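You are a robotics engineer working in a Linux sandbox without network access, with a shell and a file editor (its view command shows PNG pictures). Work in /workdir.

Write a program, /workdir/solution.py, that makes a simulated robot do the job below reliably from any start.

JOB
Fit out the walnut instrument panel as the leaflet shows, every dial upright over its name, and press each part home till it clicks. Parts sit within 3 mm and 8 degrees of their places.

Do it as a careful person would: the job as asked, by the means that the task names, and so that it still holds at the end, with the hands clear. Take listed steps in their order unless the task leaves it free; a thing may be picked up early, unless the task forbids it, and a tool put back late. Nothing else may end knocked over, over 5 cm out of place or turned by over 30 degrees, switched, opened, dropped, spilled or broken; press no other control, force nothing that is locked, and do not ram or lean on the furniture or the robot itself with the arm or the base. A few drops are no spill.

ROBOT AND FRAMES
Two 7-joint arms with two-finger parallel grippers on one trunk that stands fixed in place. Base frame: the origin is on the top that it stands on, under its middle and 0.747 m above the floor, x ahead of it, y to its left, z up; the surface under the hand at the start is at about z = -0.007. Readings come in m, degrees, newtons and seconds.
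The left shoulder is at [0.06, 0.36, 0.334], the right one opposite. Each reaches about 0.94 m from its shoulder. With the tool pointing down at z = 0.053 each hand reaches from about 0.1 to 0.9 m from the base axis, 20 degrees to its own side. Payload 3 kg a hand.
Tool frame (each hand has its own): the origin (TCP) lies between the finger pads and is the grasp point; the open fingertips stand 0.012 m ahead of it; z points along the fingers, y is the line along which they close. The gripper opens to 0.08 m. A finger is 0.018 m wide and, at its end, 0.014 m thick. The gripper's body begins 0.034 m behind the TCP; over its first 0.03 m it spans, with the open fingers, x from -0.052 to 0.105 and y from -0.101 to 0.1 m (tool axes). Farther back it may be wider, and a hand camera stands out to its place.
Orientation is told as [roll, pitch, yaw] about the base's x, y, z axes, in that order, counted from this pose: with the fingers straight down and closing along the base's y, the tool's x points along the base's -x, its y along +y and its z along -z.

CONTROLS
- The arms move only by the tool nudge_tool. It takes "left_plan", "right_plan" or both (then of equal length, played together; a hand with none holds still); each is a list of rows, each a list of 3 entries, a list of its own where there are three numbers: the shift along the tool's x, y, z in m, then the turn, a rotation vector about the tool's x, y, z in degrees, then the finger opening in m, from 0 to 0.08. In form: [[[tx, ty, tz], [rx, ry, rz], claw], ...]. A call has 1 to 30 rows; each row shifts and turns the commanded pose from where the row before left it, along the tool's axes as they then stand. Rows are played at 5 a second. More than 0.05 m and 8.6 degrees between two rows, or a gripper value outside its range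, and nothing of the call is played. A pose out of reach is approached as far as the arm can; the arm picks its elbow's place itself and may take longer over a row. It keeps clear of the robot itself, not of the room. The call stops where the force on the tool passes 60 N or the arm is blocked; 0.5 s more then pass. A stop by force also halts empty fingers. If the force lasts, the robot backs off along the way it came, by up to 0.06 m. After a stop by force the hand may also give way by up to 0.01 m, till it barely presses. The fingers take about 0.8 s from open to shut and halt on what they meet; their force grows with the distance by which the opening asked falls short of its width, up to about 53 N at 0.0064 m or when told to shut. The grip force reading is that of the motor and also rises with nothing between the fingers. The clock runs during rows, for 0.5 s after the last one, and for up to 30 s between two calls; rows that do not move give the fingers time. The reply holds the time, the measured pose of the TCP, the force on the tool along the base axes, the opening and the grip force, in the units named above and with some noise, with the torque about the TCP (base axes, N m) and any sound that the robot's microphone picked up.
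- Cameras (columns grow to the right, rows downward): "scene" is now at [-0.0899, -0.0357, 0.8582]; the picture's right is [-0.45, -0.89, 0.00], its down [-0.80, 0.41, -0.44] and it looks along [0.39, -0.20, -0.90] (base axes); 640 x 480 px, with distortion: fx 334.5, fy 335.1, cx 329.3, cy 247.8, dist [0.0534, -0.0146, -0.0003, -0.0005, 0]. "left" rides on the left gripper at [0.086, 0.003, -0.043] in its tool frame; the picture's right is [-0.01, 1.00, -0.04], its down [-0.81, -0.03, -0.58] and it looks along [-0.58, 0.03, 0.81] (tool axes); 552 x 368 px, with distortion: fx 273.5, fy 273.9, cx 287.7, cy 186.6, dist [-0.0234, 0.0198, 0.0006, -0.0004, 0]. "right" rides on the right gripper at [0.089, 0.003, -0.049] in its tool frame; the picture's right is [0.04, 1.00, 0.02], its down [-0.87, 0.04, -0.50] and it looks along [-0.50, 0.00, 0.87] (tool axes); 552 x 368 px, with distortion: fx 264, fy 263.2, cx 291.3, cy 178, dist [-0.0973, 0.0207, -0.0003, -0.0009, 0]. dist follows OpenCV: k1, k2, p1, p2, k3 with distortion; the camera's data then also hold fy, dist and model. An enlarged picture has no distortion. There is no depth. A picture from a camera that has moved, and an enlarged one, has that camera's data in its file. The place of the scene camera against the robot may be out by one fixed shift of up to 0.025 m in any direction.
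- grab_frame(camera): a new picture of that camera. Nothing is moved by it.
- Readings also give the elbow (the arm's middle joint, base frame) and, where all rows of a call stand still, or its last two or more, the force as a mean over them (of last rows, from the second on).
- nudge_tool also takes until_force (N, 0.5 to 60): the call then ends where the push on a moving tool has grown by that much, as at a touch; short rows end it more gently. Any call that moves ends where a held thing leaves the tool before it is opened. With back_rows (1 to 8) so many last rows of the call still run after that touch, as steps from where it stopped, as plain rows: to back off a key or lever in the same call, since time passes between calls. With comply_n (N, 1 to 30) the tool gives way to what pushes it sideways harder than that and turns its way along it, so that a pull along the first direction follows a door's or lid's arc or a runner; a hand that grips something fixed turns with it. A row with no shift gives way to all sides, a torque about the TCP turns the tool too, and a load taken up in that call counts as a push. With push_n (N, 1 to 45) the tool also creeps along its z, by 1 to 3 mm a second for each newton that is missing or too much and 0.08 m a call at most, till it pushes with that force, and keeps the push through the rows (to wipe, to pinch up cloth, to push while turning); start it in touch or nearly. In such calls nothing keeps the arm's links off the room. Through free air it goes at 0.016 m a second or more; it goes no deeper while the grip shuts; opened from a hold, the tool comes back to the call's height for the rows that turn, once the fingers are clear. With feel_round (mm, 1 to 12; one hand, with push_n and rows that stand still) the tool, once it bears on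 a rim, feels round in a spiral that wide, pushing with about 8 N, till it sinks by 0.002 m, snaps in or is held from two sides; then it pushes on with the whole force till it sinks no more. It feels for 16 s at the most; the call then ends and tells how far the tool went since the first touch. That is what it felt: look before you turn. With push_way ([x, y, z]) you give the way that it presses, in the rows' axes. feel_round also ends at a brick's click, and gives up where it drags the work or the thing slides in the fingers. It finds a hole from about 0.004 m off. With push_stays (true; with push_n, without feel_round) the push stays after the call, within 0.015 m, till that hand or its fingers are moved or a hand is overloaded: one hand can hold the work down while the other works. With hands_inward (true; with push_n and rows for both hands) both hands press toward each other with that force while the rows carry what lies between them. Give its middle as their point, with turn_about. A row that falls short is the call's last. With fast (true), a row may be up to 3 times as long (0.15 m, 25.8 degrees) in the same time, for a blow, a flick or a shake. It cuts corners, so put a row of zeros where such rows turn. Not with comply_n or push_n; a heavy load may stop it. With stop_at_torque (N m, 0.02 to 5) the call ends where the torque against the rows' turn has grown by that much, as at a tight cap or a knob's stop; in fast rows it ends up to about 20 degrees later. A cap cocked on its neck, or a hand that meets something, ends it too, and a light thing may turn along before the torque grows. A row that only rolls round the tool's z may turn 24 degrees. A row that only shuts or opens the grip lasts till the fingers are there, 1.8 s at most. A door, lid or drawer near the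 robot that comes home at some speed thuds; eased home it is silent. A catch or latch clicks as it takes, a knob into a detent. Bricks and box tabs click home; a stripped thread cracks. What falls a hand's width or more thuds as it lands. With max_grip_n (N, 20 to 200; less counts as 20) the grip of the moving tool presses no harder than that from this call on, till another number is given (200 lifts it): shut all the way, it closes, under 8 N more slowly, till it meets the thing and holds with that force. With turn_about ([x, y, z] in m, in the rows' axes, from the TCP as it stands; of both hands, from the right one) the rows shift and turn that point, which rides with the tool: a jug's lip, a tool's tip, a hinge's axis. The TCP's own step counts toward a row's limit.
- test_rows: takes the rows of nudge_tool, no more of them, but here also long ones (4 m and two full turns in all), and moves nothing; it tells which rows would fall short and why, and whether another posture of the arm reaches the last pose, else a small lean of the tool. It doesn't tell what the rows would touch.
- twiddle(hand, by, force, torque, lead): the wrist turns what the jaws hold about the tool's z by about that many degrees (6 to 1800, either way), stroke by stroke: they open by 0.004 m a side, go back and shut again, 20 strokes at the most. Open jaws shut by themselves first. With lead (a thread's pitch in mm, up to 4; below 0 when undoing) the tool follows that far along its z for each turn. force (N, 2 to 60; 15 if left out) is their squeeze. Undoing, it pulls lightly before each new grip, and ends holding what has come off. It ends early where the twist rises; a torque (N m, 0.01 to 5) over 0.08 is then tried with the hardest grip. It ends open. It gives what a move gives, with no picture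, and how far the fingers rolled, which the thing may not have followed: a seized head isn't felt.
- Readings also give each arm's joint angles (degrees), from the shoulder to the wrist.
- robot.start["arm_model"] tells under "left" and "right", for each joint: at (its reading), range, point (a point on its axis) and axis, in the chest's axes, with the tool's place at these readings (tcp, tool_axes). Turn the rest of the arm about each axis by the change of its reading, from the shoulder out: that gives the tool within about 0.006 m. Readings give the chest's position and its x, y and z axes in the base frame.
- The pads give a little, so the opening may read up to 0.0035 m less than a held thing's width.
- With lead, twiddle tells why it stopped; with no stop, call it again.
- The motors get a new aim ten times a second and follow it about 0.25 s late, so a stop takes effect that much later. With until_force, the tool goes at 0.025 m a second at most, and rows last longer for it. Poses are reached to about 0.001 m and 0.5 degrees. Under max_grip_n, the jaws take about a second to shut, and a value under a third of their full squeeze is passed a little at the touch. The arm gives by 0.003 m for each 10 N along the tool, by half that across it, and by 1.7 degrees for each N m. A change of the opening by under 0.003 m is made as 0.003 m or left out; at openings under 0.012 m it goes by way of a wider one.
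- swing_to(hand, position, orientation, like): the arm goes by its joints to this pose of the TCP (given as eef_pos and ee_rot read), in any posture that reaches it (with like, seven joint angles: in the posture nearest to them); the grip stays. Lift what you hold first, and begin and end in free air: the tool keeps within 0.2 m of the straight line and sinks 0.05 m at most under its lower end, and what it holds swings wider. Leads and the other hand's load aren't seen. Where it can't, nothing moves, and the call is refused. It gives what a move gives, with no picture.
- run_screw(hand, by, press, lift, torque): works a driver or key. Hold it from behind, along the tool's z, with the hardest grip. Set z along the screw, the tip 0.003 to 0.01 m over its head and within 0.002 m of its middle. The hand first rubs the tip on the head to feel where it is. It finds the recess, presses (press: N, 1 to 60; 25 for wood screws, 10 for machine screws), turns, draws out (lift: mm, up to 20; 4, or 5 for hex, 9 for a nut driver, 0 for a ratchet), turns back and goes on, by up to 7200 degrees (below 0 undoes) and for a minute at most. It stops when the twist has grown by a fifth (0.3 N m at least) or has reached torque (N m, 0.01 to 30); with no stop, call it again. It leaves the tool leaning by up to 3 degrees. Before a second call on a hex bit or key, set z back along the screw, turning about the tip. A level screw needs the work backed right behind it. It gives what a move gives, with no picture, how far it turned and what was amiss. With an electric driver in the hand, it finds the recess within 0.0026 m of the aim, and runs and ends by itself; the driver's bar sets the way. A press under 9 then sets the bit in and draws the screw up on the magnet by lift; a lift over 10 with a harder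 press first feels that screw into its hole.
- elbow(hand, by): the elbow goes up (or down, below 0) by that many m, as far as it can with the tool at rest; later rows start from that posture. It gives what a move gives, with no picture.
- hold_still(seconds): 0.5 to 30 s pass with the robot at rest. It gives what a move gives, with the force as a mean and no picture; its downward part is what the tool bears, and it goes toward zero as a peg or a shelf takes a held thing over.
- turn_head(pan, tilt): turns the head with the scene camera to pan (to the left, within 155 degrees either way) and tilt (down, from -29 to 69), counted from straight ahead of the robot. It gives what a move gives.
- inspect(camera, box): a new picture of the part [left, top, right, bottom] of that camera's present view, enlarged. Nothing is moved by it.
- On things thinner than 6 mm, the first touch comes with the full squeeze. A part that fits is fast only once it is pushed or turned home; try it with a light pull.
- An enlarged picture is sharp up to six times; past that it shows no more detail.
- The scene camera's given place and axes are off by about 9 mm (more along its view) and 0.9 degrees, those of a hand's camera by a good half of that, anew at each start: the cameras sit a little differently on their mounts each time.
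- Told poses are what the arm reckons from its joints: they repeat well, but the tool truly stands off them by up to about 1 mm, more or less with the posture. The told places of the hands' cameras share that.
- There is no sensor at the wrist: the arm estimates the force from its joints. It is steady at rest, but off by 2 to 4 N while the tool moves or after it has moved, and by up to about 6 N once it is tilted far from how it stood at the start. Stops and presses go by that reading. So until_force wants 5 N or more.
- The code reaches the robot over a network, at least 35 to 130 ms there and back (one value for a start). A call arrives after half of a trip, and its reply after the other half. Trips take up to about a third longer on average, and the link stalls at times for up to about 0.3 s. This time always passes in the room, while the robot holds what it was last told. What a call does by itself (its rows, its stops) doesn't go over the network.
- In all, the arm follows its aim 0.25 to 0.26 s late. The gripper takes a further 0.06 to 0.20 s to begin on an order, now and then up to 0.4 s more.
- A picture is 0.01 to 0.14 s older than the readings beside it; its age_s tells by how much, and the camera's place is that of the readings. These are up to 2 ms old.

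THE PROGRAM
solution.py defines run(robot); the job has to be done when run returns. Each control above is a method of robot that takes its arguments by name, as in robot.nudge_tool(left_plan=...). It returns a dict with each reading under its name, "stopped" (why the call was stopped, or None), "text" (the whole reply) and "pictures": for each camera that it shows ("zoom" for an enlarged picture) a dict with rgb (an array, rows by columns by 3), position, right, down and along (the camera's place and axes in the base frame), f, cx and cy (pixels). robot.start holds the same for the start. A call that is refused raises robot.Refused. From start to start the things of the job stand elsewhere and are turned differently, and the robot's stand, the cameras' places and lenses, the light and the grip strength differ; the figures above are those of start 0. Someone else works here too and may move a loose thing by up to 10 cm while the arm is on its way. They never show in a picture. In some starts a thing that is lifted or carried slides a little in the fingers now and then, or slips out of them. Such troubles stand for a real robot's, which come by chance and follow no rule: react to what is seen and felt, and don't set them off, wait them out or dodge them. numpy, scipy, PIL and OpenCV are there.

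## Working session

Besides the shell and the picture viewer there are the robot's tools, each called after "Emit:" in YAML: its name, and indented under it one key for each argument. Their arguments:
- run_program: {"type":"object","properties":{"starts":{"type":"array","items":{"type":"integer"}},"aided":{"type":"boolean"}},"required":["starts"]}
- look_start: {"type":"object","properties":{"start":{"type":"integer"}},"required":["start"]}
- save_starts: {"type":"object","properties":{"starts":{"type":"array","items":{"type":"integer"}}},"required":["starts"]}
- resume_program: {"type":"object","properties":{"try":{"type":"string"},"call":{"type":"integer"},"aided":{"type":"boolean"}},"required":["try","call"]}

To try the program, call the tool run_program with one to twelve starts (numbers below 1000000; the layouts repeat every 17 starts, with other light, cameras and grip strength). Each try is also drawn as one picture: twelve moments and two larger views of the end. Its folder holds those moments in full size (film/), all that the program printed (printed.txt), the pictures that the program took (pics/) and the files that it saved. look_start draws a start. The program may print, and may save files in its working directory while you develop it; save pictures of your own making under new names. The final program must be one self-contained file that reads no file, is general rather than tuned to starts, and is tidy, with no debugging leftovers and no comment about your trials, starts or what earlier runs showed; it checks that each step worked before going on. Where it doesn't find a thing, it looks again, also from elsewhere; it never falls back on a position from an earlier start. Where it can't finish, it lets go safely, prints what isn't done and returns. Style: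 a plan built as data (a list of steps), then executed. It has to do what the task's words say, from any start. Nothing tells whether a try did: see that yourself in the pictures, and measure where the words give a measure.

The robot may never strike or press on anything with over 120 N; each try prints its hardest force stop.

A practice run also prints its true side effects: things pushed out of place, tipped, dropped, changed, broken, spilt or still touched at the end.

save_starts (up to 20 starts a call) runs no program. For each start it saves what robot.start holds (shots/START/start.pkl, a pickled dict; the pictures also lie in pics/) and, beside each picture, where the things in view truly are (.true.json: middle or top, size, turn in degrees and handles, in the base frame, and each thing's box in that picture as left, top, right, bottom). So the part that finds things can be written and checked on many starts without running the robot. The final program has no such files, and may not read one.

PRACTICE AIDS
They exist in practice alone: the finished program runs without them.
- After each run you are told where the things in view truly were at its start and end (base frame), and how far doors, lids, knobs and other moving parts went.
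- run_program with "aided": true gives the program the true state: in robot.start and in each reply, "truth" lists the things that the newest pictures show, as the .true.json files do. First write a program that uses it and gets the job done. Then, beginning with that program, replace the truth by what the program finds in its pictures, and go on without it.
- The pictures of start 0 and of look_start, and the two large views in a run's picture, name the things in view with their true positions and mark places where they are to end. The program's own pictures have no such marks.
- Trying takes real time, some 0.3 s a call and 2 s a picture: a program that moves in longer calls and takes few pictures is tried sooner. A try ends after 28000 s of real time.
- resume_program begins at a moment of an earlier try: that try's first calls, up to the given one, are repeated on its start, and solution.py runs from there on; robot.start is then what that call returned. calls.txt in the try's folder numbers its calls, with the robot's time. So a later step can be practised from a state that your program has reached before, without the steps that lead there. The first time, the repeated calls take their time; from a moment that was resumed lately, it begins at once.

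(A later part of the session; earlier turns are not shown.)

```bash
cd /workdir && ls && ls dev dev/src && wc -l dev/src/*.py && cat dev/build.sh
```

```text
dev
pics
runs
shots
solution.py
start0
v
dev:
base.py
brief.py
build.sh
ed.py
lib.py
log.py
mont.py
press.py
rec.sh
resume.py
sab.py
src
src_042
src_048
sum.py
t1.py
t10.py
t11.py
t12.py
t13.py
t14.py
t15.py
t2.py
t20.py
t21.py
t22.py
t23.py
t24.py
t25.py
t26.py
t27.py
t28.py
t29.py
t3.py
t30.py
t31.py
t32.py
t33.py
t34.py
t35.py
t36.py
t37.py
t38.py
t39.py
t4.py
t5.py
t6.py
t7.py
t8.py
t9.py
x1.py
x10.py
x11.py
x12.py
x13.py
x14.py
x15.py
x2.py
x3.py
x4.py
x5.py
x6.py
x7.py
x8.py
x9.py

dev/src:
00_head.py
05_shapes.py
10_view.py
15_limb.py
20_arms.py
30_panel.py
32_fit.py
33_search.py
35_stereo.py
40_room.py
50_plan.py
60_place.py
70_job.py
90_run.py
    85 dev/src/00_head.py
   152 dev/src/05_shapes.py
   162 dev/src/10_view.py
    77 dev/src/15_limb.py
   152 dev/src/20_arms.py
   113 dev/src/30_panel.py
   118 dev/src/32_fit.py
   238 dev/src/33_search.py
    58 dev/src/35_stereo.py
   145 dev/src/40_room.py
   303 dev/src/50_plan.py
   273 dev/src/60_place.py
   290 dev/src/70_job.py
    47 dev/src/90_run.py
  2213 total
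#!/bin/bash
cd /workdir; cat dev/src/*.py "$@" > solution.py; python3 -m py_compile solution.py && rm -rf __pycache__
```

```bash
cd /workdir && cat dev/src/00_head.py dev/src/05_shapes.py dev/src/10_view.py
```

```text
"""Fits out the walnut instrument panel in the order of the leaflet."""

import functools
import itertools
from collections import Counter
from dataclasses import dataclass

import cv2
import numpy as np
from scipy import ndimage
from scipy.optimize import least_squares, linear_sum_assignment
from scipy.spatial import cKDTree
from scipy.spatial.transform import Rotation, Slerp

MM = 0.001
UP = np.array([0.0, 0.0, 1.0])
HANDS = ("left", "right")
SIDE = {"left": 1, "right": -1}
FINGERS_DOWN = np.diag([-1.0, 1.0, -1.0])


class Trouble(Exception):
    """Something did not go as it should; the message says what."""


def turn_z(degrees):
    c, s = np.cos(np.radians(degrees)), np.sin(np.radians(degrees))
    return np.array([[c, -s, 0], [s, c, 0], [0, 0, 1]])


def turn_about(vector):
    return Rotation.from_rotvec(vector).as_matrix()


def tipped(degrees):
    """A turn that tips z towards x."""
    return turn_about([0, np.radians(degrees), 0])


def tool_axes(yaw=0.0, pitch=0.0, roll=0.0):
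    return Rotation.from_euler("xyz", [roll, pitch, yaw], degrees=True).as_matrix() @ FINGERS_DOWN


def tool_angles(axes):
    """Yaw, pitch and roll."""
    return Rotation.from_matrix(axes @ FINGERS_DOWN).as_euler("xyz", degrees=True)[::-1]


def raised(pose, height):
    return pose[0] + height * UP, pose[1]


def moved(points, pose):
    return pose[0] + points @ pose[1].T


def composed(outer, inner):
    return moved(inner[0], outer), outer[1] @ inner[1]


def inverted(pose):
    return -pose[0] @ pose[1], pose[1].T


def spun(pose, degrees):
    return pose[0], pose[1] @ turn_z(degrees)


def apart(first, second):
    """The distance as seen from above."""
    return np.linalg.norm((first - second)[..., :2], axis=-1)


def bearing(vector):
    return np.degrees(np.arctan2(vector[..., 1], vector[..., 0]))


def wrap(degrees, period=360.0):
    return (degrees + period / 2) % period - period / 2


def unit(vectors):
    return vectors / np.maximum(np.linalg.norm(vectors, axis=-1, keepdims=True), 1e-12)


# ---------------------------------------------------------------- the kit
# Measures of the kit are nominal millimetres; all of them share one scale, which is measured.
# A part's own origin is the middle of its top; z points up and y to the top of its dial.

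CHROME, BLACK, WHITE, CREAM = (150, 150, 150), (50, 50, 52), (205, 205, 195), (215, 212, 180)
RED, ORANGE, YELLOW, GREEN, BLUE = (195, 52, 55), (215, 110, 45), (200, 170, 45), (55, 145, 65), (55, 105, 200)
MAT, WOOD, WALNUT, BRASS = (80, 100, 82), (165, 135, 88), (110, 72, 45), (180, 150, 65)
DIAL_FACE = -1.2


@dataclass(eq=False)
class Piece:
    """A convex solid given by points on it, or a flat patch given by its corners in order."""
    points: np.ndarray
    colour: tuple
    flat: bool = False


def arc(radius, height, first=0.0, last=350.0, count=36):
    angles = np.radians(np.linspace(first, last, count))
    return np.column_stack([radius * np.cos(angles), radius * np.sin(angles), np.full(count, height)])


def corners(width, length, height, middle=0.0):
    return np.array([[x * width / 2, middle + y * length / 2, height] for x, y in ((1, 1), (-1, 1), (-1, -1), (1, -1))])


def lathed(colour, *rings):
    return Piece(np.vstack([arc(*ring) for ring in rings]), colour)


def boxed(colour, *levels):
    return Piece(np.vstack([corners(*level) for level in levels]), colour)


def stroke(colour, angle, inner, outer, width):
    """A radial line on a dial."""
    return Piece(corners(width, outer - inner, DIAL_FACE, (inner + outer) / 2) @ turn_z(angle - 90).T, colour)


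@dataclass(eq=False)
class Kind:
    """How a part looks and how it is handled. The pieces go from the bottom up."""
    name: str
    pieces: list
    radius: float               # half its width between the fingers
    length: float               # from its top to its foot
    stands: float               # its top over the table, as it is laid out
    seated: float               # its top over the panel, once it is home
    holds: tuple                # how far below its top the fingertips may reach, the surest hold first
    symmetry: float = 0.0       # the turn after which it looks the same; 0 for a round part
    mouth: float = 0.0          # how far over the panel its seat begins
    clicks: bool = True         # whether its seat has a catch; the choke pull slides freely in its ferrule
    tint: tuple = None          # the colour that tells it from its like, and how far up its face that shows
    ground: tuple = MAT
    cues: tuple = ("shade",)    # what it is known by, beside its edges

    def points(self):
        return np.vstack([piece.points for piece in self.pieces])

    def stem(self):
        """How far it goes into its seat."""
        return self.length + self.mouth - self.seated

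    def topples(self):
        """The tilt in degrees at which it falls off its foot."""
        foot = self.points[self.points[:, 2] < 0.1 - self.length]
        return float(np.degrees(np.arctan2(foot[:, 0].max(), 0.6 * self.length)))

    def lies(self):
        """The tilt in degrees at which it lies on its side."""
        return max(range(60, 91), key=lambda tilt: ((self.points + 0.45 * self.length * UP) @ tipped(tilt)[2]).min())

    def rests(self):
        """The ways in which it may come to rest, each as its axes in all the turns that look different."""
        turns = np.arange(0, max(self.symmetry, 1), 12.0)
        standing, upended = [turn_z(turn) for turn in turns], [turn_z(turn) @ tipped(180) for turn in turns]
        lying = [[turn_z(turn) @ tipped(self.lies) @ turn_z(roll) for turn in range(0, 360, 10)]
                 for roll in (0, 90)[:1 + (self.symmetry == 180)]]
        return [standing, *lying, upended[:1] if self.symmetry == 360 else upended]

    def resting(self, spot, axes, scale):
        """Its pose when it rests with its middle over a spot."""
        position = spot + axes[:, 2] * self.length / 2 * scale * MM
        return np.r_[position[:2], spot[2] - (self.points @ axes[2]).min() * scale * MM], axes

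    def head(self):
        """The pieces that show when its stem is in a hole."""
        return [piece for piece in self.pieces if piece.points[:, 2].min() > self.mouth - self.seated - 12]


def dial(name, length, marks, **looks):
    case = [lathed(BRASS, (24, -length)), lathed(BRASS, (26, -10), (26, 3 - length), (24, -length)),
            lathed((70, 80, 70), (29, -10), (29, -2), (27.8, 0)), lathed(CHROME, (27.8, 0)), lathed(BLACK, (25, 0))]
    return Kind(name, [*case, *marks, lathed(CHROME, (3, DIAL_FACE))], 29, length, length, 10, (21, 12), 360, **looks)


def gauge(name, length, colour):
    band = Piece(np.vstack([arc(18, DIAL_FACE, 15, 165, 21), arc(12.2, DIAL_FACE, 165, 15, 21)]), colour, flat=True)
    ticks = [stroke(WHITE, angle, 18.8, 22.5, 0.8) for angle in range(15, 166, 15)]
    word = stroke((130, 130, 125), 270, 7.3, 12.7, min(23, 5.5 * len(name)))
    return dial(f"{name} gauge", length, [band, *ticks, word], tint=(colour, 15), cues=("shade", "cast"))


def clock(length):
    ticks = [stroke(BLACK, angle, 18.8 if angle % 90 else 16.8, 22.5, 0.8) for angle in range(0, 360, 30)]
    hands = [stroke(BLACK, 30, 0, 18.3, 1.2), stroke(BLACK, 145, 0, 12, 1.2)]
    word = stroke((160, 158, 138), 270, 7.6, 12.4, 23)
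    return dial("clock", length, [lathed(CREAM, (24.2, DIAL_FACE)), *ticks, *hands, word])


def jewel(name, colour):
    pieces = [lathed(BLACK, (5.5, -14), (5.5, -32.6), (4.3, -34)), lathed(CHROME, (9, -14), (9, -10.3)),
              lathed(colour, (8.4, -10), (8.4, -4.2), (7.4, -2), (5.5, -0.6), (3, 0))]
    return Kind(f"{name} jewel", pieces, 9, 34, 42, 14, (12.5,), tint=(colour, 0), ground=WOOD, cues=("cast",))


def rocker(name, colour, **looks):
    pieces = [boxed(BLACK, (18, 28, -13), (18, 28, -31.5), (15, 25, -33)),
              boxed(BLACK, (21, 32, -13), (23, 34, -12), (23, 34, -5), (21, 32, -4)),
              boxed(colour, (16, 26, -4), (16, 26, 0)),
              *(boxed(WHITE, (9, 1.4, -0.5, middle)) for middle in (-9.6, 9.6))]
    return Kind(f"{name} rocker", pieces, 11.5, 33, 33, 13, (20, 13), 180, **looks)


def block(name, width, length, height):
    return Kind(f"{name} block", [boxed(WOOD, (width, length, 0))], length / 2, height, height, 0, 0, 180)


FERRULE = Kind("choke ferrule", [lathed(BLACK, (3.25, -26.8)), lathed(CHROME, (7, -8.8), (7, -25.6), (6, -26.8)),
                                 lathed(CHROME, (11, -8.8), (11, -0.4)), lathed(CHROME, (10.5, 0)), lathed(BLACK, (3.25, 0))],
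               11, 26.8, 49, 9, (7.5,), ground=WOOD)
PULL = Kind("choke pull", [lathed(CHROME, (3, -16), (3, -47), (2, -48)), lathed(CREAM, (7, -16), (11, -11), (11, -2.5), (9, -0.3)),
                           lathed(CREAM, (9, -0.3))], 11, 48, 56, 25, (14.3,), mouth=9, clicks=False, ground=WOOD)
KNOB = Kind("knob", [lathed(BLACK, (12.8, -17.8), (12.8, -2)), lathed(CHROME, (11.7, -1.7), (6, -0.3))],
            13, 17.8, 17.8, 21, (15.5,), mouth=14)
FUEL, OIL, CLOCK, WATER, VOLTS = (gauge("fuel", 40, YELLOW), gauge("oil", 48, GREEN), clock(56),
                                  gauge("water", 44, BLUE), gauge("volts", 52, RED))
GREEN_JEWEL, BLACK_ROCKER = jewel("green", GREEN), rocker("black", (75, 75, 78))
JEWELS = [GREEN_JEWEL, jewel("red", RED), jewel("blue", BLUE), jewel("yellow", YELLOW), jewel("orange", ORANGE), GREEN_JEWEL]
JEWEL_BLOCK, CHOKE_BLOCK = block("jewel", 130, 80, 28), block("choke", 80, 40, 40)
BLOCK_HOLES = {JEWEL_BLOCK: [(-45, 20, 0), (0, 20, 0), (45, 20, 0)], CHOKE_BLOCK: [(20, 0, 0)]}
BLOCK_HOLDS = {JEWEL_BLOCK: JEWELS, CHOKE_BLOCK: [FERRULE, PULL]}
ROCKERS = [BLACK_ROCKER, rocker("red", (150, 55, 62), tint=(RED, 0), cues=("shade", "cast")), BLACK_ROCKER, BLACK_ROCKER]


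# ---------------------------------------------------------------- pictures

def look_up(image, pixels):
    """Bilinear samples of an image at an array of (column, row) places."""
    flat = np.clip(pixels.reshape(-1, 2), -1e4, 1e4).astype(np.float32)
    padded = np.vstack([flat, np.zeros((512 - len(flat) % 512, 2), np.float32)]).reshape(-1, 512, 2)
    values = cv2.remap(image, padded, None, cv2.INTER_LINEAR, borderMode=cv2.BORDER_REPLICATE)
    return values.reshape(-1, *image.shape[2:])[:len(flat)].reshape(pixels.shape[:-1] + image.shape[2:])


class Lens:
    """A hand camera at one pose. `mount` is the measured error of its told place (shift, turn)."""

    def __init__(self, picture, mount):
        self.told_position = np.array(picture["position"], float)
        told = np.column_stack([picture["right"], picture["down"], picture["along"]])
        self.told_axes = Rotation.from_matrix(told).as_matrix()
        self.focal = np.array([picture["f"], picture.get("fy", picture["f"])])
        self.middle = np.array([picture["cx"], picture["cy"]])
        self.distortion = np.array(picture.get("dist", np.zeros(5)), float)
        self.size = np.array(picture["rgb"].shape[1::-1])
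        self.correct(mount)

    def correct(self, mount):
        self.position = self.told_position + self.told_axes @ mount[:3]
        self.axes = self.told_axes @ turn_about(mount[3:])

    def distort(self, plain):
        k1, k2, p1, p2, k3 = self.distortion
        x, y = plain[..., 0], plain[..., 1]
        r2 = np.minimum(x * x + y * y, 2.5)
        gain = 1 + r2 * (k1 + r2 * (k2 + r2 * k3))
        return np.stack([x * gain + 2 * p1 * x * y + p2 * (r2 + 2 * x * x),
                         y * gain + 2 * p2 * x * y + p1 * (r2 + 2 * y * y)], -1)

    def project(self, points):
        local = (points - self.position) @ self.axes
        plain = local[..., :2] / np.maximum(local[..., 2:], 1e-4)
        return (self.distort(plain) if self.distortion.any() else plain) * self.focal + self.middle

    def rays(self, pixels):
        """Directions through pixels, scaled to one metre along the camera's axis."""
        seen = (pixels - self.middle) / self.focal
        plain = seen
        for _ in range(12 if self.distortion.any() else 0):
            plain = plain + seen - self.distort(plain)
        return np.concatenate([plain, np.ones_like(plain[..., :1])], -1) @ self.axes.T

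    def on_level(self, pixels, height):
        rays = self.rays(pixels)
        return self.position + rays * (height - self.position[2]) / rays[..., 2:]

    def pixel_size(self, point):
        return float((point - self.position) @ self.axes[:, 2] / self.focal[0])


class View(Lens):
    """A picture together with its camera and the state of the hand that took it."""

    room = None     # where given, what stands in it hides what lies behind

    def __init__(self, picture, mount, hand, tool, opening):
        super().__init__(picture, mount)
        self.rgb, self.hand, self.tool, self.opening = picture["rgb"], hand, tool, opening

    def past_fingers(self, directions):
        position, axes = self.tool
        eye, rays = (self.position - position) @ axes, directions @ axes
        crossing = eye + rays * (eye[0] - 0.01) / np.maximum(-rays[..., :1], 1e-6)
        return (crossing[..., 2] > 0.017) | (np.abs(crossing[..., 1]) < 0.38 * self.opening - 0.003)

    def frames(self, points, margin=3):
        pixels = self.project(points)
        return ((pixels > margin) & (pixels < self.size - 1 - margin)).all(-1)

    def shows(self, points, margin=3):
        between = np.abs((points - self.tool[0]) @ self.tool[1][:, 1]) < self.opening / 2
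        unhidden = self.room is None or self.room.in_sight(points, self.position)
        return self.frames(points, margin) & (between | self.past_fingers(points - self.position)) & unhidden

    def smooth(self, blur):
        return cv2.GaussianBlur(self.rgb.astype(np.float32), (0, 0), blur)

    def colours(self, points, blur=0.5):
        return look_up(self.smooth(blur), self.project(points))


def circle(radius, height=0.0, count=48):
    """An outline: rows of a point and the direction of the line there."""
    angle = np.linspace(0, 2 * np.pi, count, endpoint=False)
    c, s, zero = np.cos(angle), np.sin(angle), np.zeros(count)
    return np.column_stack([radius * c, radius * s, zero + height, -s, c, zero])


def rectangle(width, length, height=0.0, count=12):
    along = np.linspace(-0.38, 0.38, count)
    rows = [[t * width, side * length, height, 1, 0, 0] for side in (-0.5, 0.5) for t in along]
    rows += [[side * width, t * length, height, 0, 1, 0] for side in (-0.5, 0.5) for t in along]
    return np.array(rows)


def placed(outline, origin, axes, scale):
    """An outline given in nominal millimetres, set into the room."""
    return np.hstack([origin + outline[:, :3] @ axes.T * scale * MM, outline[:, 3:] @ axes.T])


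class Edges:
    """Finds outlines in a view by the steps of colour along them."""

    def __init__(self, view, blur=1.0):
        self.view = view
        self.image = view.smooth(blur)

    def drawn(self, outline):
        """The pixels of an outline and their normals."""
        pixels = self.view.project(outline[..., :3])
        along = unit(self.view.project(outline[..., :3] + 1e-4 * outline[..., 3:]) - pixels)
        return pixels, along[..., ::-1] * [1, -1]

    def strength(self, pixels, normals):
        step = look_up(self.image, pixels + normals) - look_up(self.image, pixels - normals)
        return np.linalg.norm(step, axis=-1)

    def support(self, pixels, normals):
        """How well a line lies on edges, from 0 to 1."""
        power = self.strength(pixels, normals) ** 2
        return (power / (power + 12.0 ** 2)).mean(-1)

    def slide(self, outline, reach):
        """The shift in pixels that lays the outline best on edges, and how well it lies (0 to 1)."""
        pixels, normals = self.drawn(outline)
        steps = np.arange(-np.ceil(reach), np.ceil(reach) + 1)
        shifts = np.stack(np.meshgrid(steps, steps), -1).reshape(-1, 1, 2)
        scores = self.support(pixels + shifts, normals)
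        return shifts[scores.argmax(), 0], float(scores.max())

    def nearest(self, pixels, normals, reach):
        """Per point: how far along its normal the nearest clear edge lies, and a weight for it."""
        steps = np.arange(-reach, reach + 0.01, 0.5)
        profile = self.strength(pixels[:, None] + steps[:, None] * normals[:, None], normals[:, None])
        left, mid, right = profile[:, :-4], profile[:, 2:-2], profile[:, 4:]
        peaks = (mid >= profile[:, 1:-3]) & (mid > profile[:, 3:-1]) & (2 * mid > left + right)
        merit = peaks * mid ** 2 / (mid ** 2 + 12.0 ** 2) * np.exp(-(steps[2:-2] / reach) ** 2)
        at = np.arange(len(pixels)), merit.argmax(1)
        bend = np.maximum(2 * mid[at] - left[at] - right[at], 1e-6)
        return steps[2:-2][at[1]] + np.clip((right[at] - left[at]) / (2 * bend), -0.5, 0.5), merit[at]

    def centre(self, outline, middle, reach):
        """The pixel at which the middle of a closed outline is seen, and the share of it found."""
        shift, _ = self.slide(outline, reach)
        pixels, normals = self.drawn(outline)
        normals = normals * np.sign(((pixels - pixels.mean(0)) * normals).sum(1))[:, None]
        offsets, weights = self.nearest(pixels + shift, normals, 3.5)
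        design = np.column_stack([normals, np.ones(len(normals))])
        fit = np.zeros(3)
        for spread in (1.5, 0.8, 0.5, 0.5):
            trust = np.sqrt(weights) / (1 + ((offsets - design @ fit) / spread) ** 2)
            fit = np.linalg.lstsq(design * trust[:, None], offsets * trust, rcond=1e-2)[0]
        share = np.mean((weights > 0.2) & (np.abs(offsets - design @ fit) < 0.8))
        return self.view.project(middle) + shift + fit[:2], float(share)
```

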